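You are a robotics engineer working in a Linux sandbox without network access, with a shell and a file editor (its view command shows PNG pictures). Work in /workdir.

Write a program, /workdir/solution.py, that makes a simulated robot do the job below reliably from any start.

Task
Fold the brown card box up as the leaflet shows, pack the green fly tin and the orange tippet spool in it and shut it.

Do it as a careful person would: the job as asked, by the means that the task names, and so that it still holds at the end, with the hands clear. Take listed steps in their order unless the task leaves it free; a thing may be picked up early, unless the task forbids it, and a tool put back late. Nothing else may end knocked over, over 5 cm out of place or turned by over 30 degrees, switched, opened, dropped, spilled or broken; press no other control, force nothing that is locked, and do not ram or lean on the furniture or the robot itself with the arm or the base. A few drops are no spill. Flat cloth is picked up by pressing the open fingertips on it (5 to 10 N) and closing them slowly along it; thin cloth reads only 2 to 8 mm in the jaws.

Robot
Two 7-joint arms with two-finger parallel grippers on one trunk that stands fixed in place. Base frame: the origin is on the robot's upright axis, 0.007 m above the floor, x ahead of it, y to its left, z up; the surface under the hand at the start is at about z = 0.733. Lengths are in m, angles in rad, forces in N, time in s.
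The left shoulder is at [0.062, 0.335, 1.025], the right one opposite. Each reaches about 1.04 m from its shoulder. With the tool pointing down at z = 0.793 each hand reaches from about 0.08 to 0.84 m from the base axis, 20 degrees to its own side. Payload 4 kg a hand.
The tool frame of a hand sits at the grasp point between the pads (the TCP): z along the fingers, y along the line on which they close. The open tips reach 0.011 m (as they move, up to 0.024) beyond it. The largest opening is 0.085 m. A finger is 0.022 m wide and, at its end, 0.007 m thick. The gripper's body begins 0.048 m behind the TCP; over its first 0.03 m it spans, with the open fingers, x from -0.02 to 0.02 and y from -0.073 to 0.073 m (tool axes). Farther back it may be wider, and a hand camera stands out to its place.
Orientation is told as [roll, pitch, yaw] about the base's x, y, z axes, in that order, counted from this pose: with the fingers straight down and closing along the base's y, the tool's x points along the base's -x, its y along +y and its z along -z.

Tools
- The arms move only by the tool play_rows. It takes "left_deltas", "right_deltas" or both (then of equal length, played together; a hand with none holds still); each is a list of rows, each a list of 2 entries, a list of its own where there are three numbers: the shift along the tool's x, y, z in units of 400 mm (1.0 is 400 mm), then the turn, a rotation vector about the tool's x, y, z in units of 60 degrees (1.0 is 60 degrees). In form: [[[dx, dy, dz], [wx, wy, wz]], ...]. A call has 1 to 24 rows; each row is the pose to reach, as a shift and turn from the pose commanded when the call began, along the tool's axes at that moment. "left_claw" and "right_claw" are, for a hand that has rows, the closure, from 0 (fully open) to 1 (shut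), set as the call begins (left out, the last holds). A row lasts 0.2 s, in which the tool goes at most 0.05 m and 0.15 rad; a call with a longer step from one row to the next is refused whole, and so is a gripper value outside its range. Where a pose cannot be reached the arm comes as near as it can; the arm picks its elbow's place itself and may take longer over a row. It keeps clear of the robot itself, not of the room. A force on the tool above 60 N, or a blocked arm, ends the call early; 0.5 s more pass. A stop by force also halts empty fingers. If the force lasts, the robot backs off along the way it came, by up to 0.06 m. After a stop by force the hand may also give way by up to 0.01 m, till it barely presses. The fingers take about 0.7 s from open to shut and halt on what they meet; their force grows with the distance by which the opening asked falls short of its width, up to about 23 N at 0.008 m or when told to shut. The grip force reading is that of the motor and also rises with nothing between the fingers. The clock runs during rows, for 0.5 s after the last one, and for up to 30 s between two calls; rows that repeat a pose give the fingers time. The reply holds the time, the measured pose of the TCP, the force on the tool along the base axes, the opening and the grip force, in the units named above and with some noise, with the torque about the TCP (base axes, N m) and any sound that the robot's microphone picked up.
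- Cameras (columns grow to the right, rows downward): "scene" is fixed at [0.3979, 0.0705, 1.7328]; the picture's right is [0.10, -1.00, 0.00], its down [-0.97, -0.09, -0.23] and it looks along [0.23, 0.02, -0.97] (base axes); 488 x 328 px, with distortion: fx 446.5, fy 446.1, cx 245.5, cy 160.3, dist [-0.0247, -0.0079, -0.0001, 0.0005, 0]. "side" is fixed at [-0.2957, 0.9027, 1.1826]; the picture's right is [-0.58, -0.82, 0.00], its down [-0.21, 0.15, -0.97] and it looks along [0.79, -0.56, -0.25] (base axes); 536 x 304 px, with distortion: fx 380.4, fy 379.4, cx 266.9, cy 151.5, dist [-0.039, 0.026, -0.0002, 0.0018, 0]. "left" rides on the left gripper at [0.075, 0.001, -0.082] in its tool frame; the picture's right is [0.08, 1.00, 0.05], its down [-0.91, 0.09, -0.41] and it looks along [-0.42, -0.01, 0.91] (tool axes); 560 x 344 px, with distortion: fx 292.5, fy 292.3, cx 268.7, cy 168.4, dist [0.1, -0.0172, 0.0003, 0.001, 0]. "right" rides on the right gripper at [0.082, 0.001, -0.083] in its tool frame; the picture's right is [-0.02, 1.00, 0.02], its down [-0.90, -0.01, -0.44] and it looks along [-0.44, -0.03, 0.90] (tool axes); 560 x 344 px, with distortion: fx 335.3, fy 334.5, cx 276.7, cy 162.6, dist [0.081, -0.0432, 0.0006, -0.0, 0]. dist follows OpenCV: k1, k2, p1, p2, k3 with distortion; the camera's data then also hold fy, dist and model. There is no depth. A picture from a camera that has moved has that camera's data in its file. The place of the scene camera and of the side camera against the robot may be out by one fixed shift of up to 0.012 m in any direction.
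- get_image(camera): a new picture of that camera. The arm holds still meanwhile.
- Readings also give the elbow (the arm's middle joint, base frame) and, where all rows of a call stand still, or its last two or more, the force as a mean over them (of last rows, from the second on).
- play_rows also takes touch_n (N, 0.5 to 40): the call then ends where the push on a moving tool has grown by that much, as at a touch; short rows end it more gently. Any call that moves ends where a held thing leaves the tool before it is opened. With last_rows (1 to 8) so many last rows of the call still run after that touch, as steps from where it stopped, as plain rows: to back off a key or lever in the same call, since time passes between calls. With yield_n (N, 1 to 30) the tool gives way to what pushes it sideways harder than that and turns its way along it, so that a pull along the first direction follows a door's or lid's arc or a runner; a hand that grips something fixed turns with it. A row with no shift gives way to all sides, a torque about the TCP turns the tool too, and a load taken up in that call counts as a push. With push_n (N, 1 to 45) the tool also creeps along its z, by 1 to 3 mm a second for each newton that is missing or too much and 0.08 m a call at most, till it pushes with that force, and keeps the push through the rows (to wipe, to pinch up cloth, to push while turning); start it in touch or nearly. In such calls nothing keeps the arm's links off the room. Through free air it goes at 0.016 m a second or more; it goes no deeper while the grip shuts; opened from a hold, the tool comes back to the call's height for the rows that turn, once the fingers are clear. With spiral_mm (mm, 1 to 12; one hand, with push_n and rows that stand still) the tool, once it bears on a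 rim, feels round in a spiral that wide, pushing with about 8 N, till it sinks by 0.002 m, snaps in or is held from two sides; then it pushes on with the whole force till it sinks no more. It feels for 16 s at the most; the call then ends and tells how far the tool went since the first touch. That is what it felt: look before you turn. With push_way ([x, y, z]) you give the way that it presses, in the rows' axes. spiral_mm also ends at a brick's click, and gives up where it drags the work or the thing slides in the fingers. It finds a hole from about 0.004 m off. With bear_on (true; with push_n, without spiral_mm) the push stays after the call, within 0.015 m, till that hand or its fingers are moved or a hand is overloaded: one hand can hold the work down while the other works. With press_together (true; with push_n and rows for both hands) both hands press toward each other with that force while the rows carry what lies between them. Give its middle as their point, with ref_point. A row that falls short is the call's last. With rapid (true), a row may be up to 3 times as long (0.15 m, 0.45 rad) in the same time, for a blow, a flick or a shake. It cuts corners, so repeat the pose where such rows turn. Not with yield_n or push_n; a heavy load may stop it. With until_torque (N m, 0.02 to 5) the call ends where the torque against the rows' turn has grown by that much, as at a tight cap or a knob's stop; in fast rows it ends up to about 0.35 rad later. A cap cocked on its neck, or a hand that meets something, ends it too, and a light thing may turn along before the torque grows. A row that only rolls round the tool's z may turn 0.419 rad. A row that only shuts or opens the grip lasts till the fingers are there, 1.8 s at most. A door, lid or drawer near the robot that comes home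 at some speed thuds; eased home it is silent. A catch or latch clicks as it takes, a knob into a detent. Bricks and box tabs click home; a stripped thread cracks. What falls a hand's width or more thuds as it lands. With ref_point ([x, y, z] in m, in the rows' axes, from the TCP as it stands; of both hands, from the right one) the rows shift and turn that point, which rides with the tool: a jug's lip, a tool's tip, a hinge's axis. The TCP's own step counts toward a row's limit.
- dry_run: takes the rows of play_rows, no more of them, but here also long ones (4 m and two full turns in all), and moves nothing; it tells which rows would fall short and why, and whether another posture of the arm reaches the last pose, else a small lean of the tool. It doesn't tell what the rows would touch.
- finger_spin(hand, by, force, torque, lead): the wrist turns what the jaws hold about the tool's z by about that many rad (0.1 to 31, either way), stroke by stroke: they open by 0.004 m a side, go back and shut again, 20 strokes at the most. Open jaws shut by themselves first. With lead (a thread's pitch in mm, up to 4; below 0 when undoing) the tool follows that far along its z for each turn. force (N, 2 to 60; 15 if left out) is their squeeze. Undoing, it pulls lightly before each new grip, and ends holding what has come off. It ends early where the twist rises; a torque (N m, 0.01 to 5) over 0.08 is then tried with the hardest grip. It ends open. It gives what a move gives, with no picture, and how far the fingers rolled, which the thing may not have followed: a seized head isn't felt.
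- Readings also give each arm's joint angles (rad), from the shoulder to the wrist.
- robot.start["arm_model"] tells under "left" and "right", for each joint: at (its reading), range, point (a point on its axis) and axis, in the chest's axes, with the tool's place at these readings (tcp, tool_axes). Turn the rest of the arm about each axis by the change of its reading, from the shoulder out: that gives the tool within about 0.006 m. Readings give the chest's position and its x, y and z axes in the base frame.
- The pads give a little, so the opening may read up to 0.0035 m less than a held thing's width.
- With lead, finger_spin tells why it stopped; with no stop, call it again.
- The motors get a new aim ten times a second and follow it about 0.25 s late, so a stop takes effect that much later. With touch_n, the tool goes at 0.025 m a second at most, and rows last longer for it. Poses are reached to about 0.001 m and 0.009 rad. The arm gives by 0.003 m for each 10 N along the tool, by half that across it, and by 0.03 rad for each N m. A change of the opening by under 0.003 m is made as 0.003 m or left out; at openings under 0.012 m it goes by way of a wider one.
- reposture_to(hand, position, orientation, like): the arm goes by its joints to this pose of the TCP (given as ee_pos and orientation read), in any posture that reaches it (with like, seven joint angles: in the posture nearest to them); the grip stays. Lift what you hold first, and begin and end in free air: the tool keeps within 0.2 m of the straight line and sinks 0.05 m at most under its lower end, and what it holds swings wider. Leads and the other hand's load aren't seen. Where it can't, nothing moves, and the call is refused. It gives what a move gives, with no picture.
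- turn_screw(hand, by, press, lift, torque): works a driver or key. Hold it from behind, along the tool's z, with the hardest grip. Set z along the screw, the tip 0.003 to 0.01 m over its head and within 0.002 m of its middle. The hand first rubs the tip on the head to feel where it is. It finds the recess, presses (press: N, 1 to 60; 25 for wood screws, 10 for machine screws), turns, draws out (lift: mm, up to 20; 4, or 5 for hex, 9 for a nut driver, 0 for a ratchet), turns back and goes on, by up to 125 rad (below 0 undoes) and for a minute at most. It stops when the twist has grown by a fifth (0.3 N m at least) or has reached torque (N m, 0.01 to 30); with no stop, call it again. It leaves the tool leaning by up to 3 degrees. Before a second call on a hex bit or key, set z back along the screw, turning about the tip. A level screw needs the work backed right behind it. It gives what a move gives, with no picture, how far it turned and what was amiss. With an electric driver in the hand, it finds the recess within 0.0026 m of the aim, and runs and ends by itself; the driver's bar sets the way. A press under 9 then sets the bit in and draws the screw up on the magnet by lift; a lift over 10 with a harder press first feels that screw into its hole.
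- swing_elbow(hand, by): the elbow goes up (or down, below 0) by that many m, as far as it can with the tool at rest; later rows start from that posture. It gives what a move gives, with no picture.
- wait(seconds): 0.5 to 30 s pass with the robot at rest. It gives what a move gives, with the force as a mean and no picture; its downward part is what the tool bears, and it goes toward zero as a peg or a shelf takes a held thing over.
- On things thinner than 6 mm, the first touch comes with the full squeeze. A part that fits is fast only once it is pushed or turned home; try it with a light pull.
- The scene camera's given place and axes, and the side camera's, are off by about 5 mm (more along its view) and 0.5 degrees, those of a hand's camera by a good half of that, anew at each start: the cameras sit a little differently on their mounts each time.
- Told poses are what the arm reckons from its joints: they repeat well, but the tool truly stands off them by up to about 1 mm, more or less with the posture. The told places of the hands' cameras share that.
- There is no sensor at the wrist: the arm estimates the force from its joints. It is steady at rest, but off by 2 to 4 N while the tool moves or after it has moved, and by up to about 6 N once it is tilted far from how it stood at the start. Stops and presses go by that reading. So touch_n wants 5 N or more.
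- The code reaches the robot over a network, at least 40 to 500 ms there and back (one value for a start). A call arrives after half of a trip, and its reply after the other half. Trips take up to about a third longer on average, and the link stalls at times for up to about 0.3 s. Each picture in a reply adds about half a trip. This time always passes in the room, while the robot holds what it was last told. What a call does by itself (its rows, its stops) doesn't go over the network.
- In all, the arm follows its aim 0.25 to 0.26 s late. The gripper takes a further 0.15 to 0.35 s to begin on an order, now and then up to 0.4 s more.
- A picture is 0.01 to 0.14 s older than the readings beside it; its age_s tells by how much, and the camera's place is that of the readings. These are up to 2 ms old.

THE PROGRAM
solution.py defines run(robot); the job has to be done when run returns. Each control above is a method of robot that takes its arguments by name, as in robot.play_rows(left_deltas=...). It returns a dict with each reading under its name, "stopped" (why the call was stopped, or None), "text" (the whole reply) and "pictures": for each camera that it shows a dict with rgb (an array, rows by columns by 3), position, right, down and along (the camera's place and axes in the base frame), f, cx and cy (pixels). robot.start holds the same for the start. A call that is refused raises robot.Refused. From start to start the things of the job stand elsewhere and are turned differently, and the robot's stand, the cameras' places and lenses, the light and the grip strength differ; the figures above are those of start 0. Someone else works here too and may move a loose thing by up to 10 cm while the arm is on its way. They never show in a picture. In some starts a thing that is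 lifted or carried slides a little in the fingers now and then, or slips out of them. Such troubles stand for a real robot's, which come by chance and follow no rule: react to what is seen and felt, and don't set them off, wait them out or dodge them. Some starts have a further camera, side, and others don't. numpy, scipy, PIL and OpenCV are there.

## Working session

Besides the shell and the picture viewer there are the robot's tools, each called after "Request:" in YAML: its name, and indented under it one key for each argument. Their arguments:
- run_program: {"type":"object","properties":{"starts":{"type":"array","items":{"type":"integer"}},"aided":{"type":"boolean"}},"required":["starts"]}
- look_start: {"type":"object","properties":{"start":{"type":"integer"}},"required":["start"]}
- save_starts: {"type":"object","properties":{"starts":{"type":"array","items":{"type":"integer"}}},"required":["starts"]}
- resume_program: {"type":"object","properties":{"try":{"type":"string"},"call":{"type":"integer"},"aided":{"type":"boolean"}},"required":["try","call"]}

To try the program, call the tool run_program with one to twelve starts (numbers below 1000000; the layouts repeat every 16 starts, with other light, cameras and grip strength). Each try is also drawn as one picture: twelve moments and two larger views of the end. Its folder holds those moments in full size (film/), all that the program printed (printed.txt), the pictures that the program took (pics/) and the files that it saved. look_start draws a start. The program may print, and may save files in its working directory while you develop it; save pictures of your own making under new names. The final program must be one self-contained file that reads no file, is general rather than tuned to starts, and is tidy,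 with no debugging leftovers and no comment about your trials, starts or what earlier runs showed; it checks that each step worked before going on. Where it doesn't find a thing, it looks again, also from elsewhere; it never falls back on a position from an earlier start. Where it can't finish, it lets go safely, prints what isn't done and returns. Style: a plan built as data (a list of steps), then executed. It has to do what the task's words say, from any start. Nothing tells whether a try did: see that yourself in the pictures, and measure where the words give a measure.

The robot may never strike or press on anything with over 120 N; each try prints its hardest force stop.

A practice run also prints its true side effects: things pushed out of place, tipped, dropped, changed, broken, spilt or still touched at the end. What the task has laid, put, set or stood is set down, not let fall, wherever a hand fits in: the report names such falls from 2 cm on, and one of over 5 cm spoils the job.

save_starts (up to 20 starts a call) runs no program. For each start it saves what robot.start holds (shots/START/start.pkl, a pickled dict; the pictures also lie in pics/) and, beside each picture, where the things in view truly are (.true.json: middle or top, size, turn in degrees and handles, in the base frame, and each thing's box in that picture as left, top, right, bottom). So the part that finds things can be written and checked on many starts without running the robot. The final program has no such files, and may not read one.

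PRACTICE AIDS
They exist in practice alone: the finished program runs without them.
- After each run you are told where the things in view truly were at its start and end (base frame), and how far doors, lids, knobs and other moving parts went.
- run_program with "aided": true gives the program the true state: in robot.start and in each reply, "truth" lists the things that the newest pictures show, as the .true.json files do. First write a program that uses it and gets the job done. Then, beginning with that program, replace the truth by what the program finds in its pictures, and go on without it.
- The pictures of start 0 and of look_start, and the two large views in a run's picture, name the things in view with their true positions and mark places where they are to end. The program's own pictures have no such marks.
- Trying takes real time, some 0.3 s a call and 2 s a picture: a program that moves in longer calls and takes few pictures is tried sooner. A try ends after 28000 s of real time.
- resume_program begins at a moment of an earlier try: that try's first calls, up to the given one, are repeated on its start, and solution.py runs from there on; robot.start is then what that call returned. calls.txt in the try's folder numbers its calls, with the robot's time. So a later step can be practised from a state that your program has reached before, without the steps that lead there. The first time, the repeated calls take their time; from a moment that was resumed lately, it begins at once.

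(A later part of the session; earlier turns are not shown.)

```bash
cd /workdir && cat s2/b_arms.py s2/c_box.py s2/a_geom.py
```

```text
# ---------------------------------------------------------------- the arms

class ArmModel:
    """Forward and inverse kinematics of one arm in the base frame."""

    def __init__(self, start, hand):
        model = start["arm_model"][hand]
        chest, axes = np.array(start["chest position"]), np.array(start["chest axes"])
        self.at = np.array(model["at"])
        self.low, self.high = np.array(model["range"]).T
        self.points = chest + np.array(model["point"]) @ axes
        self.axes = np.array([unit(a) for a in model["axis"]]) @ axes
        self.shoulder = self.points[1]
        self.tcp = chest + np.array(model["tcp"]) @ axes
        self.tool = (np.array(model["tool_axes"]) @ axes).T
        self.wrist = (self.points[5] - self.tcp) @ self.tool
        self.reach = 0.98 * np.linalg.norm(self.points[[1, 5]] - self.points[3], axis=1).sum()

    def forward(self, joints):
        """Tool position and axes, and the joints' points and axes."""
        turn, shift, points, axes = np.eye(3), np.zeros(3), [], []
        for point, axis, angle in zip(self.points, self.axes, joints - self.at):
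            points.append(turn @ point + shift)
            axes.append(turn @ axis)
            turn = turn @ rotation(axis * angle)
            shift = points[-1] - turn @ point
        return turn @ self.tcp + shift, turn @ self.tool, np.array(points), np.array(axes)

    def inverse(self, pose, seed, upright=0.0):
        """Joints near the seed for a pose, and the miss; `upright` draws the elbow over the arm."""
        joints = np.array(seed, float)
        for _ in range(60):
            position, tool, points, axes = self.forward(joints)
            error = np.r_[pose[0] - position, 0.3 * rotation_vector(pose[1] @ tool.T)]
            jacobian = np.vstack([np.cross(axes, position - points).T, 0.3 * axes.T])
            inverse = jacobian.T @ np.linalg.inv(jacobian @ jacobian.T + 1e-4 * np.eye(6))
            wish = -upright * joints * [0, 0, 1, 0, 0, 0, 0]
            step = inverse @ (error - jacobian @ wish) + wish
            joints = np.clip(joints + step / max(1.0, np.abs(step).max() / 0.4), self.low, self.high)
            if np.abs(step).max() < 1e-3:
                break
        return joints, np.linalg.norm(error)

    def margin(self, joints):
        return min((joints - self.low).min(), (self.high - joints).min())

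    def posture(self, pose):
        """The elbow-up joints for a pose."""
        seeds = [vec(0, 0.7, 0, 1.4, 0, 1.0, roll) for roll in (0.0, -2.0, 2.0)]
        found = [self.inverse(pose, seed, upright=1.0) for seed in seeds]
        return min(found, key=lambda f: 100 * f[1] - self.margin(f[0]))[0]

    def shortfall(self, position, tool):
        """The level shift that brings a pose within the arm's length."""
        wrist = position + tool @ self.wrist - self.shoulder
        excess = np.linalg.norm(wrist[:2]) - np.sqrt(self.reach ** 2 - wrist[2] ** 2)
        return -max(excess, 0) * unit(wrist * [1, 1, 0])

    def stages(self, a, b):
        """The poses to pass from a to b, so that a wide roll keeps off the wrist's stop, which faces the shoulder."""
        rolls = [(bearing(tool[:, 0]) - bearing(place - self.shoulder) + 180) % 360 - 180 for place, tool in (a, b)]
        if np.ptp(rolls) < 130:
            return [b]
        middle = (a[0] + b[0]) / 2
        way = bearing(middle - self.shoulder) + np.mean(rolls)
        return [(middle, axes_from(a[1][:, 2] + b[1][:, 2], vec(cos(way), sin(way), 0))), b]


class Hitch(Exception):
    """A step did not go as planned."""


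def tip_reach(opening):
    """How far the fingertips reach beyond the TCP at this opening (mm)."""
    return np.sqrt(57.5 ** 2 - (opening / 2 - 5.7) ** 2) - 33.0


def hand_balls(opening):
    """Rows of (centre, radius) in mm of the tool frame that cover a hand."""
    tip, half = tip_reach(opening), opening / 2
    finger = [(x, half + 6, tip - back, 9) for x in (-6, 6) for back in range(6, 45, 8)]
    finger += [(0, half + 16, tip - 45, 16), (0, 0.3 * half + 38, -52, 24), (0, 15, -60, 24)]
    body = [(0, 0, -100, 48), (0, 0, -150, 52), (75, 0, -100, 35)]
    return np.array(body + [(x, side * y, z, radius) for x, y, z, radius in finger for side in (-1, 1)])


def between(a, b, step, turn=0.14):
    """Evenly spaced poses from a (left out) to b."""
    swing = rotation_vector(a[1].T @ b[1])
    count = int(np.ceil(max(1, np.linalg.norm(b[0] - a[0]) / step, np.linalg.norm(swing) / turn)))
    return [(a[0] + (b[0] - a[0]) * k / count, a[1] @ rotation(swing * k / count))
            for k in range(1, count + 1)]


class Arms:
    """Moves the hands through absolute poses of the base frame and keeps the latest readings."""

    def __init__(self, robot):
        self.robot = robot
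        self.reading = robot.start
        self.model = {hand: ArmModel(robot.start, hand) for hand in ("left", "right")}
        self.aim = {hand: self.pose(hand) for hand in self.model}
        self.opening = {hand: self.width(hand) for hand in self.model}
        self.ordered, self.clicks, self.adrift = dict(self.opening), 0, set()

    def pose(self, hand):
        turn = Rotation.from_euler("xyz", self.reading[hand + "_orientation"]).as_matrix()
        return np.array(self.reading[hand + "_ee_pos"]), turn @ FINGERS_DOWN

    def joints(self, hand):
        return np.array(self.reading[hand + "_joint angles"])

    def width(self, hand):
        return 1000 * self.reading[hand + "_gripper_width"]

    def force(self, hand):
        return np.array(self.reading.get(hand + "_mean force", self.reading[hand + "_contact_force"]))

    def balls(self):
        """Rows of (centre, radius) that cover both arms and hands."""
        balls = []
        for hand, model in self.model.items():
            position, tool = self.pose(hand)
            balls += [vec(*(position + tool @ ball[:3]), ball[3]) for ball in hand_balls(self.width(hand)) / 1000]
            joints = [*model.forward(self.joints(hand))[2][[1, 3, 5]], position - 0.2 * tool[:, 2]]
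            balls += [vec(*point, 0.065) for a, b in zip(joints, joints[1:]) for point in np.linspace(a, b, 9)]
        return np.array(balls)

    def take(self, reply):
        self.reading = reply
        self.clicks += reply["text"].count("click")

    def play(self, rows, openings, **options):
        """Plays the rows of one or both hands so that they end together."""
        count = max(map(len, rows.values()))
        rows = {hand: [poses[((k + 1) * len(poses) - 1) // count] for k in range(count)]
                for hand, poses in rows.items()}
        self.ordered.update(openings)
        for first in range(0, count, 24):
            call = dict(options)
            for hand, poses in rows.items():
                origin, axes = self.aim[hand]
                call[hand + "_deltas"] = [
                    [(axes.T @ (position - origin) / 0.4).tolist(),
                     (rotation_vector(axes.T @ tool) / (np.pi / 3)).tolist()]
                    for position, tool in poses[first:first + 24]]
                if first == 0 and hand in openings:
                    call[hand + "_claw"] = float(np.clip(1 - openings[hand] / 85, 0, 1))
            self.take(self.robot.play_rows(**call))
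            for hand, poses in rows.items():
                self.aim[hand] = poses[first:first + 24][-1]
            if self.reading["stopped"] or "hand out of reach" in self.reading["text"]:
                self.after_stop({hand: poses[first:] for hand, poses in rows.items()}, openings, options)
                break

    def after_stop(self, rows, openings, options):
        """Goes on where card has merely sprung off fingers that were not gripping it; any other stop is a hitch."""
        stop, intended = self.reading["stopped"], dict(self.aim)
        halted = set(HANDS if stop else rows)
        self.adrift |= halted
        self.aim.update({hand: self.pose(hand) for hand in halted})
        sprung = re.search(r"row (\d+) \((left|right) hand\): the held thing left", stop or "")
        if not sprung or not self.ordered[sprung[2]]:
            raise Hitch(stop or "out of reach")
        rest = {hand: rows.get(hand, [])[int(sprung[1]):] or [intended[hand]] for hand in HANDS}
        self.play({hand: between(self.aim[hand], poses[0], 0.01) for hand, poses in rest.items()}, openings, **options)
        self.play(rest, {}, **options)

    def wait(self, seconds):
        self.take(self.robot.wait(seconds=seconds))

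    def reposture(self, hand, pose):
        """Goes to the pose by the joints, into the elbow-up posture."""
        orientation = Rotation.from_matrix(pose[1] @ FINGERS_DOWN).as_euler("xyz")
        self.take(self.robot.reposture_to(hand=hand, position=pose[0].tolist(), orientation=orientation.tolist(),
                                          like=self.model[hand].posture(pose).tolist()))
        self.aim[hand] = self.pose(hand) if self.reading["stopped"] else pose
        self.adrift.discard(hand)


# ---------------------------------------------------------------- the box

Panel = namedtuple("Panel", "parent hinge out outline")
CARD = 3.0
SIDES = {"far": -1, "near": 1}


def blank_panels():
    """The flat blank: each panel's parent, a point of its crease, its way out from there and its outline."""
    def across(parent, start, end, width, end_width):
        outline = [(width, start), (end_width, end), (-end_width, end), (-width, start)]
        return Panel(parent, vec(0, start, 0), vec(0, np.sign(end), 0), outline)

    panels = {
        "floor": across(None, -64, 64, 91.5, 91.5),
        "front wall": across("floor", -64, -119.3, 92.5, 92.5),
        "wall top": across("front wall", -119.3, -126.2, 89, 88.5),
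        "inner wall": across("wall top", -126.2, -178.5, 88.5, 86),
        "back wall": across("floor", 64, 119.2, 90, 90),
        "lid": across("back wall", 119.2, 237.3, 87.5, 87.5),
        "flap": across("lid", 237.3, 283.5, 81, 70),
    }
    ear = [(92.5, 60.6), (144.6, 60.6), (144.6, 104), (134, 120), (92.5, 120)]
    wing = [(87, 123), (98, 129), (119, 148), (133, 178), (133, 212), (87, 230)]
    wall = [(91.5, -60.6), (146.8, -60.6), (146.8, 60.6), (91.5, 60.6)]
    for name, side in SIDES.items():
        out = vec(side, 0, 0)
        panels[name + " side"] = Panel("floor", 91.5 * out, out, np.multiply(wall, (side, 1)))
        panels[name + " wing"] = Panel("lid", 87 * out, out, np.multiply(wing, (side, 1)))
        for end_name, end in (("front", -1), ("back", 1)):
            panels[f"{name} {end_name} ear"] = Panel(
                name + " side", vec(0, 60.6 * end, 0), vec(0, end, 0), np.multiply(ear, (side, end)))
    return panels


PANELS = blank_panels()


def panel_solids():
    """Each panel's bounding planes, and rows of (panel, point, edge normal, face normal) along all rims."""
    planes, rims = [], []
    for index, panel in enumerate(PANELS.values()):
        corners = np.array([vec(x, y, 0) for x, y in panel.outline])
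        bounds = [vec(0, 0, 1, CARD), vec(0, 0, -1, 0)]
        for a, b in zip(corners, np.roll(corners, -1, axis=0)):
            normal = unit(np.cross(b - a, UP))
            normal *= np.sign(normal @ (a - corners.mean(0)))
            bounds.append(vec(*normal, normal @ a))
            count = int(np.linalg.norm(b - a) / 5)
            for point in np.linspace(a, b, 2 * count + 1)[1::2]:
                rims += [vec(index, *point, *normal, *-UP), vec(index, *(point + CARD * UP), *normal, *UP)]
        planes.append(bounds + bounds[-1:] * (8 - len(bounds)))
    return np.array(planes), np.array(rims)


PLANES, RIMS = panel_solids()
RIM_PANEL = RIMS[:, 0].astype(int)


def families(names):
    """These panels and all that hang from them."""
    children = [child for child, panel in PANELS.items() if panel.parent in names]
    return set(names) | families(children) if children else set(names)


class Box:
    """The box at one place with its creases at given angles; the frame lies under the floor's middle."""

    def __init__(self, frame, angles):
        self.frame, self.angles = frame, {**dict.fromkeys(PANELS, 0.0), **angles}
        placed = {None: (frame.axes, 1000 * frame.origin)}
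        for name, panel in PANELS.items():
            turn, shift = placed[panel.parent]
            x, y, _ = panel.out * np.radians(self.angles[name])
            folded = turn @ rotation([y, -x, 0])
            placed[name] = folded, shift + (turn - folded) @ (panel.hinge + CARD / 2 * UP)
        self.turns, self.shifts = map(np.array, zip(*(placed[name] for name in PANELS)))

    def folded(self, angles):
        return Box(self.frame, {**self.angles, **angles})

    def turned(self, rims, column):
        return np.einsum("nij,nj->ni", self.turns[RIM_PANEL[rims]], RIMS[rims, column:column + 3])

    def points(self, rims):
        return (self.turned(rims, 1) + self.shifts[RIM_PANEL[rims]]) / 1000

    def first_hit(self, eye, rays):
        """How far each ray from the eye goes before it meets card."""
        normals = np.einsum("pij,pkj->kpi", self.turns, PLANES[..., :3])
        gaps = PLANES[..., 3].T / 1000 + (normals * (self.shifts / 1000 - eye)).sum(-1)
        slopes = normals @ rays.T + 1e-12
        reach = gaps[..., None] / slopes
        enter = np.where(slopes < 0, reach, 0).max(0)
        leave = np.where(slopes > 0, reach, np.inf).min(0)
        return np.where(enter < leave, enter, np.inf).min(0)

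    def contour(self, eye, names=PANELS):
        """The rim points seen as outlines from the eye, their outward ways, and which have no card behind."""
        rims = np.flatnonzero(np.array([name in names for name in PANELS])[RIM_PANEL])
        sight, edge, face = self.points(rims) - eye, self.turned(rims, 4), self.turned(rims, 7)
        on_edge, on_face = (sight * edge).sum(1), (sight * face).sum(1)
        keep = on_edge * on_face < 0
        outward = unit((edge * np.abs(on_face)[:, None] + face * np.abs(on_edge)[:, None])[keep])
        close, wide = (self.first_hit(eye, unit(sight[keep] + aside * outward)) for aside in (0.0008, 0.0035))
        seen = np.minimum(close, wide) > np.linalg.norm(sight[keep], axis=1) + 0.012
        return rims[keep][seen], outward[seen], np.isinf(np.minimum(close, wide)[seen])
"""Folds the card mailer box, packs the fly tin and the tippet spool in it and shuts it.

Poses of the base frame are in metres. Places on the box are in millimetres of the box's own frame,
angles in degrees. The hand at the box's front end is called FRONT, the one at its lid end BACK.
"""
import re
from collections import namedtuple
from contextlib import suppress
from itertools import product

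import cv2
import numpy as np
from scipy.spatial import KDTree
from scipy.spatial.transform import Rotation

# ---------------------------------------------------------------- geometry

UP = np.array([0.0, 0.0, 1.0])
FINGERS_DOWN = np.diag([-1.0, 1.0, -1.0])
HANDS = {"left": 1, "right": -1}
FRONT, BACK = -1, 1


def vec(*values):
    return np.array(values, float)


def unit(v):
    return v / np.linalg.norm(v, axis=-1, keepdims=True)


def cos(degrees):
    return np.cos(np.radians(degrees))


def sin(degrees):
    return np.sin(np.radians(degrees))


def tan(degrees):
    return np.tan(np.radians(degrees))


def bearing(vector):
    return np.degrees(np.arctan2(vector[1], vector[0]))


def rotation(vector):
    return cv2.Rodrigues(np.asarray(vector, float))[0]


def rotation_vector(matrix):
    return Rotation.from_matrix(matrix).as_rotvec()


def axes_from(z, x):
    """Right-handed axes with the given z and with x as near as can be to the given one."""
    z = unit(z)
    x = unit(x - z * (x @ z))
    return np.column_stack([x, np.cross(z, x), z])


class Frame:
    """A frame on the table in mm, with y along the heading and x to the side where the robot is."""

    def __init__(self, origin, heading):
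        self.origin, self.heading = np.array(origin, float), heading
        y = vec(cos(heading), sin(heading), 0)
        x = np.cross(y, UP)
        self.axes = np.column_stack([x if x[0] < 0 else -x, y, UP])

    def place(self, points):
        return self.origin + np.asarray(points, float) @ self.axes.T / 1000

    def local(self, points):
        return (points - self.origin) @ self.axes * 1000

    def moved(self, shift, turn=0.0):
        return Frame(self.place(shift), self.heading + turn)
```

```bash
cd /workdir && ls runs/076_start85 runs/076_start85/film; cat runs/076_start85/printed.txt; ls runs/076_start85/pics | head -80; wc -l runs/076_start85/calls.txt; cat s2/z_dev.py; cat B F V S
```

```text
runs/076_start85:
calls.txt
film
film.png
pics
printed.txt
solution.py

runs/076_start85/film:
00_0s.png
01_29s.png
02_55s.png
03_76s.png
04_105s.png
05_135s.png
06_165s.png
07_209s.png
08_266s.png
09_328s.png
10_408s.png
11_500s.png
inner wall locked: stopped in row 1 (left hand): the force on the tool passed its limit at 60 N (the readings are from after the stop); the commanded pose is now the measured one
inner wall locked: stopped in row 2 (left hand): the force on the tool passed its limit at 69 N (the readings are from after the stop); the commanded pose is now the measured one
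inner wall locked: stopped in row 2 (left hand): the force on the tool passed its limit at 71 N (the readings are from after the stop); the commanded pose is now the measured one
inner wall locked: stopped in row 2 (left hand): the force on the tool passed its limit at 69 N (the readings are from after the stop); the commanded pose is now the measured one
Not done: inner wall locked, far wing up, near wing up, flap up, back wall up, tin packed, tin moved up, spool packed, lid shut
000_left.json
000_left.png
000_right.json
000_right.png
000_scene.json
000_scene.png
000_side.json
000_side.png
005_scene.json
005_scene.png
007_left.json
007_left.png
008_right.json
008_right.png
011_left.json
011_left.png
012_right.json
012_right.png
014_left.json
014_left.png
015_right.json
015_right.png
027_left.json
027_left.png
028_right.json
028_right.png
036_left.json
036_left.png
037_right.json
037_right.png
071_left.json
071_left.png
072_right.json
072_right.png
106_left.json
106_left.png
107_right.json
107_right.png
123_left.json
123_left.png
124_right.json
124_right.png
139_left.json
139_left.png
140_right.json
140_right.png
155_left.json
155_left.png
156_right.json
156_right.png
171_left.json
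171_left.png
172_right.json
172_right.png
201_left.json
201_left.png
202_right.json
202_right.png
248_left.json
248_left.png
249_right.json
249_right.png
272_left.json
272_left.png
273_right.json
273_right.png
297_left.json
297_left.png
298_right.json
298_right.png
322_left.json
322_left.png
323_right.json
323_right.png
347_left.json
347_left.png
348_right.json
348_right.png
307 runs/076_start85/calls.txt


import pickle, time, json, sys, traceback
from scipy.spatial import cKDTree
import functools
class DEV: T={}; f=open('log.txt','w'); job=None; n=0; prev={}; t0=time.time(); looks=[]; pics=[]; step=''; err=None
_print=print
def say(*a): _print(*a,file=DEV.f,flush=True)
def print(*a,**k): _print(*a,**k) if k else say('HITCH',*[str(x)[:110] for x in a])
def fmt(v,n=0): return '['+' '.join(f'{x:.{n}f}' for x in v)+']'
def short(k): return ''.join(w[0] for w in k.split()).upper().replace('FW','FWi' if 'wing' in k else 'FW') if ' ' in k else k
def things(r):
    T=r.get('truth') or []
    for t in (T.get('things',[]) if isinstance(T,dict) else T): DEV.T[t['name']]=dict(t,n=DEV.n)
PIV={'back wall':(0,64),'front wall':(0,-64),'right side':(91.5,0),'left side':(-91.5,0)}
def true_box(z=None):
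    T=DEV.T;b=T.get('brown card box')
    if not b: return None
    A={k[15:]:t['now'] for k,t in T.items() if 'now' in t and k.startswith('brown')}
    P=[((0,0),b['centre'])]
    for k,t in T.items():
        s=k[15:]
        if t['n']!=b['n']: continue
        if s in PIV: P.append((PIV[s],t['pivot']))
        if s=='lid flap' and 'back wall' in A and 'lid' in A: P.append(((0,64+55.2*cos(A['back wall'])+118*cos(A['back wall']+A['lid'])),t['pivot']))
        if s=='lid' and 'back wall' in A: P.append(((0,64+55.2*cos(A['back wall'])),t['pivot']))
    a=np.array([p[0] for p in P])/1e3;c=np.array([p[1][:2] for p in P]);a=a[:,0]+1j*a[:,1];c=c[:,0]+1j*c[:,1]
    yaw=np.angle(((c-c.mean())*(a-a.mean()).conj()).sum()+0.003*np.exp(1j*np.radians(b['yaw'])));o=(c-a*np.exp(1j*yaw)).mean()
    near='right' if np.cos(yaw)<0 else 'left'
    A={k.replace('lid ','').replace(near,'near').replace('left','far').replace('right','far'):v for k,v in A.items()}
    return Box(Frame(vec(o.real,o.imag,(b['centre'][2]+sum(b['foot_top_z'])-0.0045)/3 if z is None else z),np.degrees(yaw)+90),A)
def odd_lines(r): return [l for l in r['text'].split('\n') if l and not l.startswith(('left_','right_','chest','clock','stopped')) and 'joints allow' not in l and 'so far' not in l]
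def log(r):
    j=DEV.job;keep=j.arms.reading;j.arms.reading=r;f=sys._getframe(2);tag=''
    while f and not tag:
        if f.f_code.co_name not in ('play','go','move','wait','grip','dplay','carry','reposture'): tag=f.f_code.co_name
        f=f.f_back
    s=''
    for end,c in ((FRONT,'F'),(BACK,'B')):
        now=np.r_[j.frame.place(j.tip(end))*1e3,j.force(end)/2.5,j.width(end)]
        if np.abs(now-DEV.prev.get(c,0)).max()>1:
            DEV.prev[c]=now; s+=f' {c}{fmt(j.tip(end),1)}f{fmt(j.force(end))}'+(f'w{j.width(end):.0f}' if j.width(end)>1 else '')
    b=true_box()
    if b:
        e=np.r_[j.frame.local(b.frame.origin),(b.frame.heading-j.frame.heading+180)%360-180]
        if np.abs(e-DEV.prev.get('e',0)).max()>1.2: DEV.prev['e']=e; s+=' box'+fmt(e,1)
        for k,v in b.angles.items():
            if abs(v-DEV.prev.get(k,0))>1.5: DEV.prev[k]=v; s+=f' {short(k)}={v:.0f}'
        for k in ('green fly tin','orange tippet spool'):
            t=DEV.T.get(k)
            if t and np.abs(np.array(t['centre'])-DEV.prev.get(k,0)).max()>0.0015: DEV.prev[k]=np.array(t['centre']); s+=f" {k.split()[-1]}{fmt(j.frame.local(DEV.prev[k]))}t{t['tilt']}"
    say(f"#{DEV.n} {r.get('clock',0):.0f}s {tag}:{s}",(r['stopped'] or '')[:90],*[l[:150] for l in odd_lines(r)]); j.arms.reading=keep
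class Spy:
    def __init__(s,robot): s.r=robot; s.start=robot.start; s.Refused=robot.Refused; things(robot.start)
    def __getattr__(s,name):
        def call(**k):
            j=DEV.job; names=[f.name for f in traceback.extract_stack()]; hit=None
            if INJECT and name=='play_rows' and DEV.step not in DEV.hit:
                odds=max([{'fold_side':.06,'fold_ear':.25,'raise_front':.04,'raise_back':.3,'shut':.08,'pack':.15}.get(n,0) for n in names])
                for e in (FRONT,BACK):
                    h=j.hand(e)
                    if h+'_deltas' in k and j.width(e)>1.2 and j.tip(e)[2]<(75 if 'fold_ear' in names else 110) and DEV.rng.random()<(odds if j.arms.ordered[h] else .3): hit=h
            if hit:
                DEV.hit.add(DEV.step); row=int(DEV.rng.integers(len(k[hit+'_deltas'])))+1; aim=dict(j.arms.aim)
                for h in HANDS:
                    if h+'_deltas' in k:
                        k[h+'_deltas']=k[h+'_deltas'][:row]; d,w=k[h+'_deltas'][-1]; p,R=aim[h]; aim[h]=(p+R@np.array(d)*.4,R@rotation(np.array(w)*np.pi/3))
                keep=j.arms.reading; j.arms.reading=s.r.play_rows(**k); DEV.n+=1
                k={h+'_deltas':[[(R.T@(j.arms.pose(h)[0]-p)/.4).tolist(),(rotation_vector(R.T@j.arms.pose(h)[1])/(np.pi/3)).tolist()]] for h,(p,R) in aim.items()}; j.arms.reading=keep
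                say('   !! TEST STOP',*[n for n in names[-7:-1] if n not in ('play','dplay','move','go','succeeds','carry_out')],'grip'*(not j.arms.ordered[hit]))
            r=getattr(s.r,name)(**k); DEV.n+=1; things(r)
            if hit: r=dict(r,stopped=f'stopped in row {row} ({hit} hand): the held thing left (test)')
            if name!='get_image': log(r)
            else:
                j=DEV.job;b=true_box();p=dict(r['pictures'][k['camera']]);p['rgb']=cv2.imencode('.png',np.asarray(p['rgb']))[1]
                with open('views.pkl','ab') as f: pickle.dump(dict(n=DEV.n,step=DEV.step,by=sys._getframe(2).f_code.co_name,cam=k['camera'],pic=p,fix=j.fixes[k['camera']].copy(),balls=j.arms.balls(),prior=(j.frame.origin,j.frame.heading,dict(j.angles)),true=b and (b.frame.origin,b.frame.heading,b.angles),T={k:v for k,v in DEV.T.items() if 'brown' not in k}),f)
            return r
        return call
@functools.lru_cache(200)
def hand_cloud(w):
    t=tip_reach(w);P=[]
    def ring(x0,x1,y,z):
        for x in np.linspace(x0,x1,int((x1-x0)/9)+2): P.extend([(x,y,z),(x,-y,z)])
        for v in np.linspace(-y,y,int(2*y/9)+2): P.extend([(x0,v,z),(x1,v,z)])
    for z in np.arange(t,-100,-7):
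        y=np.interp(-z,[-t,5-t,35-t,44-t,60,75,100],[w/2+7.5,w/2+13.5,w/2+17,w/2+26,61+w*.14,61+w*.14,40]);x=11 if z>t-40 else 19.5
        ring(-x,x,y,z)
    for z in np.arange(-90,-360,-9):
        r=37.5 if z>-145 else 46
        for a in range(0,360,12): P.append((r*cos(a),r*sin(a),z))
    for z in np.arange(-82,-121,-9): ring(-53,-32,15,z); ring(40,100,15,max(z,-113))
    for z in (-145,-160): ring(0,70,45,z)
    return np.array(P)/1000
_play=Arms.play
def dplay(arms,rows,openings,**o):
    best=(1e9,0);n=max(map(len,rows.values()))
    for k in range(n):
        P=[rows[h][((k+1)*len(rows[h])-1)//n] if h in rows else arms.pose(h) for h in arms.aim]
        if np.linalg.norm(P[0][0]-P[1][0])>0.22: continue
        C=[hand_cloud(int(arms.opening[h]))@R.T+p for h,(p,R) in zip(arms.aim,P)]
        d=cKDTree(C[0]).query(C[1],distance_upper_bound=0.012)[0];i=d.argmin()
        if d[i]<best[0]: best=(d[i],C[1][i])
    if best[0]<0.005: say(f'   !! hands {best[0]*1e3:.0f} mm apart at {fmt(DEV.job.frame.local(best[1]))} in call {DEV.n+1}')
    return _play(arms,rows,openings,**o)
Arms.play=dplay
_adopt=Job.adopt
def adopt(j,box):
    t=true_box()
    if t:
        say('   seen-true',fmt(np.r_[t.frame.local(box.frame.origin),(box.frame.heading-t.frame.heading+180)%360-180],1),*[f'{short(k)}={v:.0f}/{t.angles[k]:.0f}' for k,v in box.angles.items() if abs(v-t.angles[k])>3])
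        if USE_TRUTH: box=true_box(box.frame.origin[2])
    else: say('   seen',fmt(np.r_[j.frame.local(box.frame.origin),(box.frame.heading-j.frame.heading+180)%360-180],1),*[f'{short(k)}={v:.0f}' for k,v in box.angles.items() if abs(v)>3])
    _adopt(j,box)
Job.adopt=adopt
_track=track_box
def track_box(box,views,changed):
    b=_track(box,views,changed); s=outline_share(b,views)
    if s<0.93: say(f'   !! share {s:.2f}')
    return b
_find=find_thing
def find_thing(view,name,level):
    s=_find(view,name,level);t=[v for k,v in DEV.T.items() if k.endswith(name) and 'goal' not in k]
    say('   found',name,view.camera,s and fmt(np.r_[DEV.job.frame.local(s.middle)[:2],s.length,s.width]),*([fmt(np.r_[DEV.job.frame.local(np.array(t[0]['centre']))[:2],np.array(t[0]['size'][:2])*1e3])] if t else []))
    return s
def plain(x):
    if isinstance(x,Frame): return f'Frame({plain(x.origin)},{float(x.heading)})'
    if isinstance(x,np.ndarray): return f'np.array({np.round(x,7).tolist()})'
    if isinstance(x,Sighting): return 'Sighting'+plain(tuple(x))
    if isinstance(x,dict): return '{'+','.join(f'{k!r}:{plain(v)}' for k,v in x.items())+'}'
    if isinstance(x,(tuple,list)): return '('+''.join(plain(v)+',' for v in x)+')'
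    return repr(x.item() if isinstance(x,np.generic) else x)
def run(robot):
    first=0; DEV.hit=set(); DEV.rng=np.random.default_rng([INJECT,int(abs(robot.start['left_ee_pos'][0])*1e4)])
    if RESUME: robot.start.update(RESUME['start']); DEV.n=RESUME['n']; first=RESUME['step']
    robot=Spy(robot); j=DEV.job=Job(robot)
    if RESUME: j.__dict__.update(RESUME['job']); j.arms.aim=RESUME['aim'] or j.arms.aim; j.arms.opening=RESUME['opening']
    if RESUME and RESUME.get('mid'):
        j.arms.adrift=set(HANDS); j.arms.clicks=2*(first>9); j.break_off(); j.let_go(); c=PLAN[first].check; say('CHECK',c[0](j,*c[1:]))
    try:
        for i,step in list(enumerate(PLAN))[first:LAST]:
            DEV.step=step.goal; say(f'== {i} {step.goal} (call {DEV.n})')
            with open('state.txt','a') as f: print(plain(dict(step=i,n=DEV.n,aim=j.arms.aim,opening=j.arms.opening,job={k:v for k,v in j.__dict__.items() if k not in ('arms','robot')},start={k:robot.start[k] for k in ('arm_model','chest position','chest axes')})),file=f)
            if not carry_out(j,step): say('FAILED',step.goal); break
        else: say('DONE')
    except Hitch as e: say('HITCH',e)
    except Exception: say('CRASH',traceback.format_exc()[-900:])
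    say('real',round(time.time()-DEV.t0))
#!/bin/bash
# ./B [rundir step] ; env TRUTH=1 LAST=n
cd /workdir
{ cat s2/[a-y]_*.py; echo; echo "USE_TRUTH=${TRUTH:-0}; LAST=${LAST:-99}; INJECT=${INJECT:-0}"
if [ -n "$1" ]; then echo -n "RESUME="; grep "^{'step':$2," runs/$1/state.txt | head -1; grep "^== $2 " runs/$1/log.txt >&2; else echo "RESUME=None"; fi
cat s2/z_dev.py; } > solution.py; python3 -m py_compile solution.py
python3 lint.py
#!/bin/bash
# final build (no dev part)
cd /workdir; cat s2/[a-y]_*.py > solution.py; python3 -m py_compile solution.py; python3 lint.py solution.py -u; awk 'length>120{print FILENAME": "FNR": "length}' s2/[a-y]_*.py
#!/bin/bash
# V rundir step [sed range]
sed -n "/^== $2 /,/^== $(($2+1)) /p" /workdir/runs/$1/log.txt | grep -v -E 'stand_back' | cut -c1-${W:-150} | sed -n "${3:-1,200}p"
#!/bin/bash
# summary of run number $1
for d in /workdir/runs/$1_*; do echo "-- $(basename $d): $(awk '/^==/{s=$2} /HITCH|FAIL|CRASH|!!|real|DONE|Error/{printf "[%s] %s; ", s, substr($0,1,100)}' $d/log.txt | tr -s ' ')"; echo "   looks/step: $(awk '/^==/{s=$2} /^   seen/{c[s]++} END{for(k in c) if(c[k]>1) printf "%s:%s ",k,c[k]}' $d/log.txt)"; done
```

View /workdir/runs/076_start85/film.png

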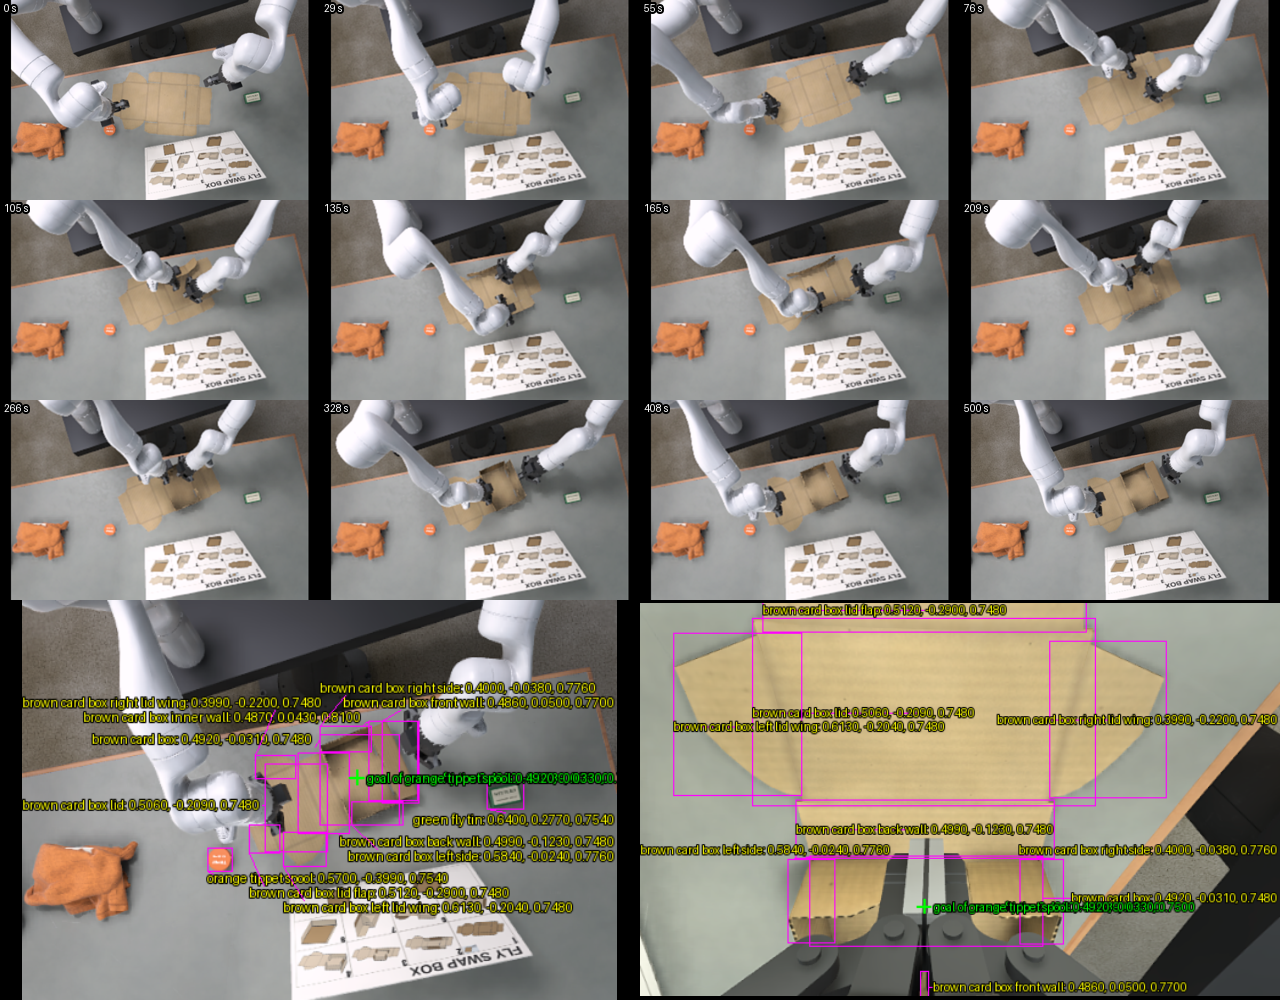

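```bash
cd /workdir && sed -n 140,260p runs/076_start85/calls.txt | cut -c1-200; ./V 052_start28 8; ./V 052_start28 9; cat mont.py
```

```text
140 271.9 s play_rows
141 272.1 s get_image
142 272.3 s get_image
143 275.7 s play_rows
144 278.4 s play_rows
145 279.6 s play_rows
146 281.5 s play_rows
147 283.2 s play_rows
148 284.5 s play_rows
149 285.7 s play_rows
150 287.2 s play_rows
151 288.7 s play_rows
152 289.8 s play_rows
153 291.2 s play_rows
154 293.9 s play_rows
155 295.3 s play_rows
156 296.2 s play_rows
157 297.7 s play_rows
158 298.9 s play_rows
159 300.2 s play_rows
160 301.5 s play_rows
161 302.9 s play_rows
162 307.6 s wait
163 309.1 s play_rows
164 311.4 s play_rows
165 312.6 s play_rows
166 313.9 s play_rows
167 317.2 s play_rows
168 317.3 s get_image
169 317.6 s get_image
170 319.8 s play_rows
171 322.2 s play_rows
172 323.5 s play_rows
173 325.3 s play_rows
174 327.0 s play_rows
175 328.3 s play_rows
176 329.5 s play_rows
177 330.8 s play_rows
178 331.9 s play_rows
179 332.7 s play_rows
180 333.6 s play_rows
181 334.5 s play_rows
182 335.4 s play_rows
183 336.2 s play_rows
184 337.1 s play_rows
185 338.0 s play_rows
186 339.3 s play_rows
187 340.5 s play_rows
188 341.4 s play_rows
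189 342.5 s play_rows
190 343.6 s play_rows
191 344.6 s play_rows
192 345.7 s play_rows
193 346.8 s play_rows
194 347.9 s play_rows
195 348.9 s play_rows
196 350.6 s play_rows
197 352.3 s play_rows
198 355.2 s play_rows
199 357.8 s wait
200 358.9 s play_rows
201 361.9 s play_rows
202 364.6 s wait
203 365.7 s play_rows
204 368.8 s play_rows
205 371.4 s wait
206 372.5 s play_rows
207 375.8 s play_rows
208 378.4 s wait
209 379.5 s play_rows
210 380.8 s play_rows
211 382.8 s play_rows
212 382.9 s get_image
213 383.2 s get_image
214 385.5 s play_rows
215 388.3 s play_rows
216 389.6 s play_rows
217 391.3 s play_rows
218 393.0 s play_rows
219 394.3 s play_rows
220 395.6 s play_rows
221 396.9 s play_rows
222 397.9 s play_rows
223 398.8 s play_rows
224 399.7 s play_rows
225 400.6 s play_rows
226 401.4 s play_rows
227 402.3 s play_rows
228 403.2 s play_rows
229 404.3 s play_rows
230 405.4 s play_rows
231 407.6 s play_rows
232 408.8 s reposture_to
233 410.2 s reposture_to
234 410.4 s get_image
235 410.6 s get_image
236 412.9 s play_rows
237 415.8 s play_rows
238 417.0 s play_rows
239 419.5 s play_rows
240 421.1 s play_rows
241 422.4 s play_rows
242 423.7 s play_rows
243 425.1 s play_rows
244 426.2 s play_rows
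245 427.1 s play_rows
246 428.0 s play_rows
247 428.8 s play_rows
248 429.7 s play_rows
249 430.6 s play_rows
250 431.5 s play_rows
251 432.4 s play_rows
252 433.7 s play_rows
253 434.7 s play_rows
254 435.8 s play_rows
255 438.4 s play_rows
256 439.9 s reposture_to
257 441.5 s reposture_to
258 441.7 s get_image
259 441.9 s get_image
260 444.2 s play_rows
== 8 front wall up (call 137)
#138 267s raise_front: F[0.3 -160.2 109.7]f[1 -1 1]w60 
#139 270s hold: B[0.5 -15.3 6.3]f[2 3 13] 
#140 271s bear: B[0.5 -15.4 6.1]f[2 6 24] box[-0.7 -1.0 -0.7 -0.1] 
#141 273s hook: F[0.7 -137.2 3.5]f[3 -2 6]w61 
#142 275s hook: F[-0.0 -154.1 2.0]f[2 -1 4]w60 
#143 276s hook: F[-0.6 -148.4 1.3]f[1 -12 2]w62 
#144 277s bear: B[0.4 -15.6 6.0]f[4 12 25] 
#145 279s hook: F[-0.5 -144.6 20.2]f[-1 -14 2]w62 WT=10 IW=10 
#146 280s hook: F[-0.5 -133.8 38.4]f[0 -12 6]w62 WT=17 IW=26 
#147 281s hook: F[-0.7 -125.2 46.6]f[2 -10 6]w61 B[0.5 -15.5 6.1]f[3 7 23] IW=38 
#148 283s raise_front: F[0.5 -156.1 45.4]f[1 -1 -1]w60 WT=2 IW=14 
#149 285s raise_front: F[0.5 -142.9 25.7]f[2 -2 -4]w60 
#150 287s raise_front: F[1.2 -147.4 24.1]f[2 -1 -4]w26 FW=4 WT=7 IW=21 
#151 289s raise_front: F[0.1 -138.4 22.8]f[5 -0 -4]w26 FW=6 
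#152 290s grip_card: F[-0.1 -139.0 22.9]f[3 -1 -3]w3 WT=12 IW=29 
#153 292s raise_front: F[-0.4 -131.9 40.8]f[3 -2 -3]w3 FW=22 IW=25 
#154 293s raise_front: F[-0.2 -118.0 60.1]f[-1 1 -5]w3 FW=42 WT=7 IW=19 
#155 294s raise_front: F[-0.5 -98.6 73.5]f[-1 -1 -5]w3 B[0.4 -16.3 6.1]f[3 5 22] FW=61 WT=4 IW=13 
#156 296s raise_front: F[-0.3 -72.6 81.0]f[-0 -5 -4]w3 FW=85 WT=-1 IW=2 
#157 301s raise_front: 
#158 302s raise_front: F[-0.2 -98.9 73.6]f[2 1 -4]w3 FW=61 WT=4 IW=14 
#159 304s raise_front: F[-0.3 -100.1 77.5]f[2 1 -2]w46 FW=49 
#160 305s raise_front: F[-0.0 -112.6 125.3]f[-0 0 0]w46 FW=46 
#161 306s let_go: F[-0.7 -113.3 135.1]f[2 -1 0]w46 B[1.3 -16.4 15.8]f[-0 1 -2] 
   seen-true [-0.1 0.2 0.7 -0.1]
== 9 inner wall locked (call 164)
== 9 inner wall locked (call 164)
#165 313s lock_inner_wall: F[-0.7 -198.7 115.4]f[2 -1 -2] 
#166 316s hold: B[0.7 41.3 6.3]f[3 2 16] 
#167 317s bear: B[0.7 41.2 6.2]f[1 5 25] 
#168 320s roll_inner_wall: F[-0.2 -154.7 54.4]f[3 1 -2] 
#169 321s roll_inner_wall: F[-0.1 -115.3 68.4]f[1 -1 -1] FW=57 
#170 323s roll_inner_wall: F[0.5 -90.0 78.4]f[2 -1 -3] FW=75 
#171 324s roll_inner_wall: F[-0.2 -66.3 76.9]f[2 -2 -3] FW=90 WT=7 IW=18 
#172 325s roll_inner_wall: F[-1.0 -49.6 71.4]f[1 -4 0] WT=25 IW=34 FFE=110 NFE=106 
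#173 326s roll_inner_wall: F[-0.9 -39.4 69.9]f[2 -4 2] WT=34 
#174 327s roll_inner_wall: F[-0.9 -41.2 68.8]f[3 -0 9] WT=39 FFE=90 NFE=91 
#175 328s roll_inner_wall: F[-0.8 -43.3 61.9]f[3 -0 12] FW=84 WT=66 FFE=89 
#176 329s roll_inner_wall: F[-0.8 -40.9 55.1]f[2 4 11] FW=86 WT=85 FS=89 NS=89 NFE=89 
#177 330s roll_inner_wall: F[-1.3 -38.3 48.6]f[2 2 10] FW=88 WT=97 IW=37 
#178 331s roll_inner_wall: F[-1.0 -34.1 41.1]f[1 1 8] B[0.9 40.2 6.2]f[1 3 25] IW=42 
#179 332s roll_inner_wall: F[-0.6 -31.6 34.3]f[-1 2 4] IW=47 
#180 333s roll_inner_wall: F[-0.0 -29.9 27.3]f[1 1 3] IW=52 
#181 334s bear: B[0.8 39.8 6.1]f[4 7 37] box[-0.4 -2.2 -0.7 0.2] 
#182 335s draw_tabs: F[0.4 -27.2 13.3]f[1 1 3] IW=57 
#183 336s draw_tabs: F[0.4 -24.9 5.1]f[2 1 1] 
#184 337s draw_tabs: F[0.2 -31.9 4.2]f[-0 8 -2] B[0.0 37.6 6.1]f[3 4 34] box[-0.7 -4.6 -0.7 0.2] IW=64 
#185 338s draw: F[0.4 -36.2 4.6]f[-1 12 -4] B[0.1 34.1 6.0]f[1 -5 33] box[-0.6 -8.4 -0.7 0.2] IW=66 
#186 340s draw: F[0.5 -41.8 6.0]f[1 12 0] B[0.0 33.5 6.6]f[0 -9 32] WT=84 IW=82 
#187 341s draw: F[0.5 -47.6 7.1]f[0 13 -2] WT=74 IW=97 
#188 342s draw: F[0.4 -52.0 8.5]f[1 11 -3] B[0.0 33.3 6.6]f[0 -13 32] WT=70 IW=107 
#189 343s draw: F[0.4 -55.2 9.5]f[2 12 -5] B[0.2 33.5 6.7]f[0 -16 32] FW=90 IW=109 
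#190 344s draw: F[0.4 -55.4 9.5]f[3 20 -4] B[0.2 34.9 6.4]f[-0 -18 31] WT=71 
#191 347s draw_tabs: F[0.2 -33.5 11.2]f[2 -1 0] B[0.4 34.8 6.1]f[-0 -2 26] WT=78 IW=101 
#192 348s draw_tabs: F[-0.2 -33.3 73.3]f[1 0 -2] 
#193 351s lock_inner_wall: F[0.0 -49.2 55.1]f[7 -0 25] box[-0.3 -2.9 -0.7 0.2] WT=94 IW=85  heard: click, click
#194 354s lock_inner_wall: 
#195 355s lock_inner_wall: F[0.2 -49.7 69.9]f[1 -2 -1] 
#196 356s let_go: F[0.4 -49.4 80.0]f[1 -0 -1] B[1.2 41.3 15.7]f[1 0 -2] 
   seen-true [0.3 0.5 0.7 0.0] WT=91/94 IW=90/85
== 10 far wing up (call 199)
import sys,cv2,numpy as np,os
# usage: mont.py out cols scale rot files...
out,cols,sc,rot=sys.argv[1],int(sys.argv[2]),float(sys.argv[3]),int(sys.argv[4])
ims=[]
for f in sys.argv[5:]:
    im=cv2.imread(f)
    if rot: im=im[::-1,::-1].copy()
    im=cv2.resize(im,None,fx=sc,fy=sc,interpolation=cv2.INTER_CUBIC if sc>1 else cv2.INTER_AREA)
    cv2.putText(im,os.path.basename(f)[:-4],(4,14),0,0.45,(0,0,255),1)
    ims.append(im)
H=max(i.shape[0] for i in ims);W=max(i.shape[1] for i in ims)
rows=(len(ims)+cols-1)//cols
o=np.zeros((H*rows,W*cols,3),np.uint8)
for k,i in enumerate(ims): o[k//cols*H:k//cols*H+i.shape[0],k%cols*W:k%cols*W+i.shape[1]]=i
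cv2.imwrite(out,o)
```

```bash
cd /workdir && cat rp.py; LAST=10 ./B
```

```text
"""replay the survey of a final-build run from its pictures: python3 rp.py rundir refdir(with state.txt)"""
import sys, json, glob, numpy as np, cv2
src=''.join(open(f).read() for f in sorted(glob.glob('s2/[a-y]_*.py'))); exec(src)
def pic(p):
    d=json.load(open(p[:-4]+'.json')); d['rgb']=cv2.imread(p)[...,::-1]; return d
def state(ref,step):
    return eval([l for l in open(f'runs/{ref}/state.txt') if l.startswith("{'step':%d,"%step)][0])
```

Request:
run_program:
  starts: [85]
  aided: true

```text
start 85: the program ran to its end; ended at 365 s after 204 calls; force stops 0; side effects: none; picture: runs/077_start85/film.png
truly, at the start (base frame, m): brown card box middle [0.547, -0.087, 0.748], turned 157.0 degrees; green fly tin middle [0.64, 0.277, 0.754], turned 83.0 degrees; brown card box inside top [0.547, -0.089, 0.749], turned 157.0 degrees; orange tippet spool middle [0.57, -0.399, 0.754], turned -111.0 degrees; brown card box left lid wing middle [0.576, -0.296, 0.748], turned to 0.0 degrees (shut 90.0, open 0.0); brown card box lid flap middle [0.447, -0.327, 0.748], turned to -0.0 degrees (shut 90.0, open 0.0); brown card box lid middle [0.479, -0.252, 0.748], turned to -0.0 degrees (shut 90.0, open 0.0); brown card box right front ear middle [0.472, 0.042, 0.748], turned to -0.0 degrees (shut 90.0, open 0.0); brown card box inner wall middle [0.607, 0.054, 0.748], turned to -0.0 degrees (shut 90.0, open 0.0); brown card box wall top middle [0.595, 0.026, 0.748], turned to -0.0 degrees (shut 90.0, open 0.0); brown card box front wall middle [0.583, -0.002, 0.748], turned to -0.0 degrees (shut 90.0, open 0.0); brown card box back wall middle [0.512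, -0.172, 0.748], turned to -0.0 degrees (shut 90.0, open 0.0); brown card box left back ear middle [0.622, -0.216, 0.748], turned to 0.0 degrees (shut 90.0, open 0.0); brown card box right lid wing middle [0.379, -0.213, 0.748], turned to 0.0 degrees (shut 90.0, open 0.0); brown card box right side middle [0.437, -0.041, 0.748], turned to -0.0 degrees (shut 90.0, open 0.0); brown card box right back ear middle [0.403, -0.124, 0.748], turned to 0.0 degrees (shut 90.0, open 0.0)
truly, at the end (base frame, m): brown card box middle [0.484, -0.047, 0.748], turned -175.0 degrees; green fly tin middle [0.64, 0.277, 0.754], turned 83.0 degrees; brown card box inside top [0.485, -0.049, 0.75], turned -175.0 degrees; orange tippet spool middle [0.57, -0.399, 0.754], turned -111.0 degrees; brown card box wall top middle [0.48, 0.014, 0.803], turned to 93.9 degrees (shut 90.0, open 0.0); brown card box front wall middle [0.479, 0.017, 0.776], turned to 89.5 degrees (shut 90.0, open 0.0); brown card box inner wall middle [0.48, 0.01, 0.775], turned to 85.4 degrees (shut 90.0, open 0.0); brown card box left front ear middle [0.541, 0.018, 0.776], turned to 89.6 degrees (shut 90.0, open 0.0); brown card box right front ear middle [0.417, 0.009, 0.776], turned to 89.6 degrees (shut 90.0, open 0.0); brown card box lid middle [0.498, -0.225, 0.748], turned to -0.0 degrees (shut 90.0, open 0.0); brown card box lid flap middle [0.505, -0.307, 0.748], turned to 0.0 degrees (shut 90.0, open 0.0); brown card box back wall middle [0.492, -0.139, 0.748], turned to 0.0 degrees (shut 90.0, open 0.0); brown card box right lid wing middle [0.392, -0.236, 0.748], turned to 0.1 degrees (shut 90.0, open 0.0); brown card box left side middle [0.576, -0.04, 0.776], turned to 90.0 degrees (shut 90.0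, open 0.0); brown card box right side middle [0.393, -0.054, 0.776], turned to 89.7 degrees (shut 90.0, open 0.0); brown card box left lid wing middle [0.606, -0.219, 0.748], turned to 0.1 degrees (shut 90.0, open 0.0)
truly, parts that move: brown card box left lid wing turns from 90 (shut) to 0 (open) degrees: 0 at the start, 0 to 0.1 on the way, 0.1 at the end; brown card box lid flap turns from 90 (shut) to 0 (open) degrees: -0 at the start, -0 to -0 on the way, 0 at the end; brown card box lid turns from 90 (shut) to 0 (open) degrees: -0 at the start, -0.1 to -0 on the way, -0 at the end; brown card box right front ear turns from 90 (shut) to 0 (open) degrees: -0 at the start, -26.3 to 155.6 on the way, 89.6 at the end; brown card box inner wall turns from 90 (shut) to 0 (open) degrees: -0 at the start, -0 to 109.2 on the way, 85.4 at the end; brown card box wall top turns from 90 (shut) to 0 (open) degrees: -0 at the start, -1.9 to 97.1 on the way, 93.9 at the end; brown card box front wall turns from 90 (shut) to 0 (open) degrees: -0 at the start, -0 to 91.1 on the way, 89.5 at the end; brown card box back wall turns from 90 (shut) to 0 (open) degrees: -0 at the start, -0 to 0.5 on the way, 0 at the end
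```

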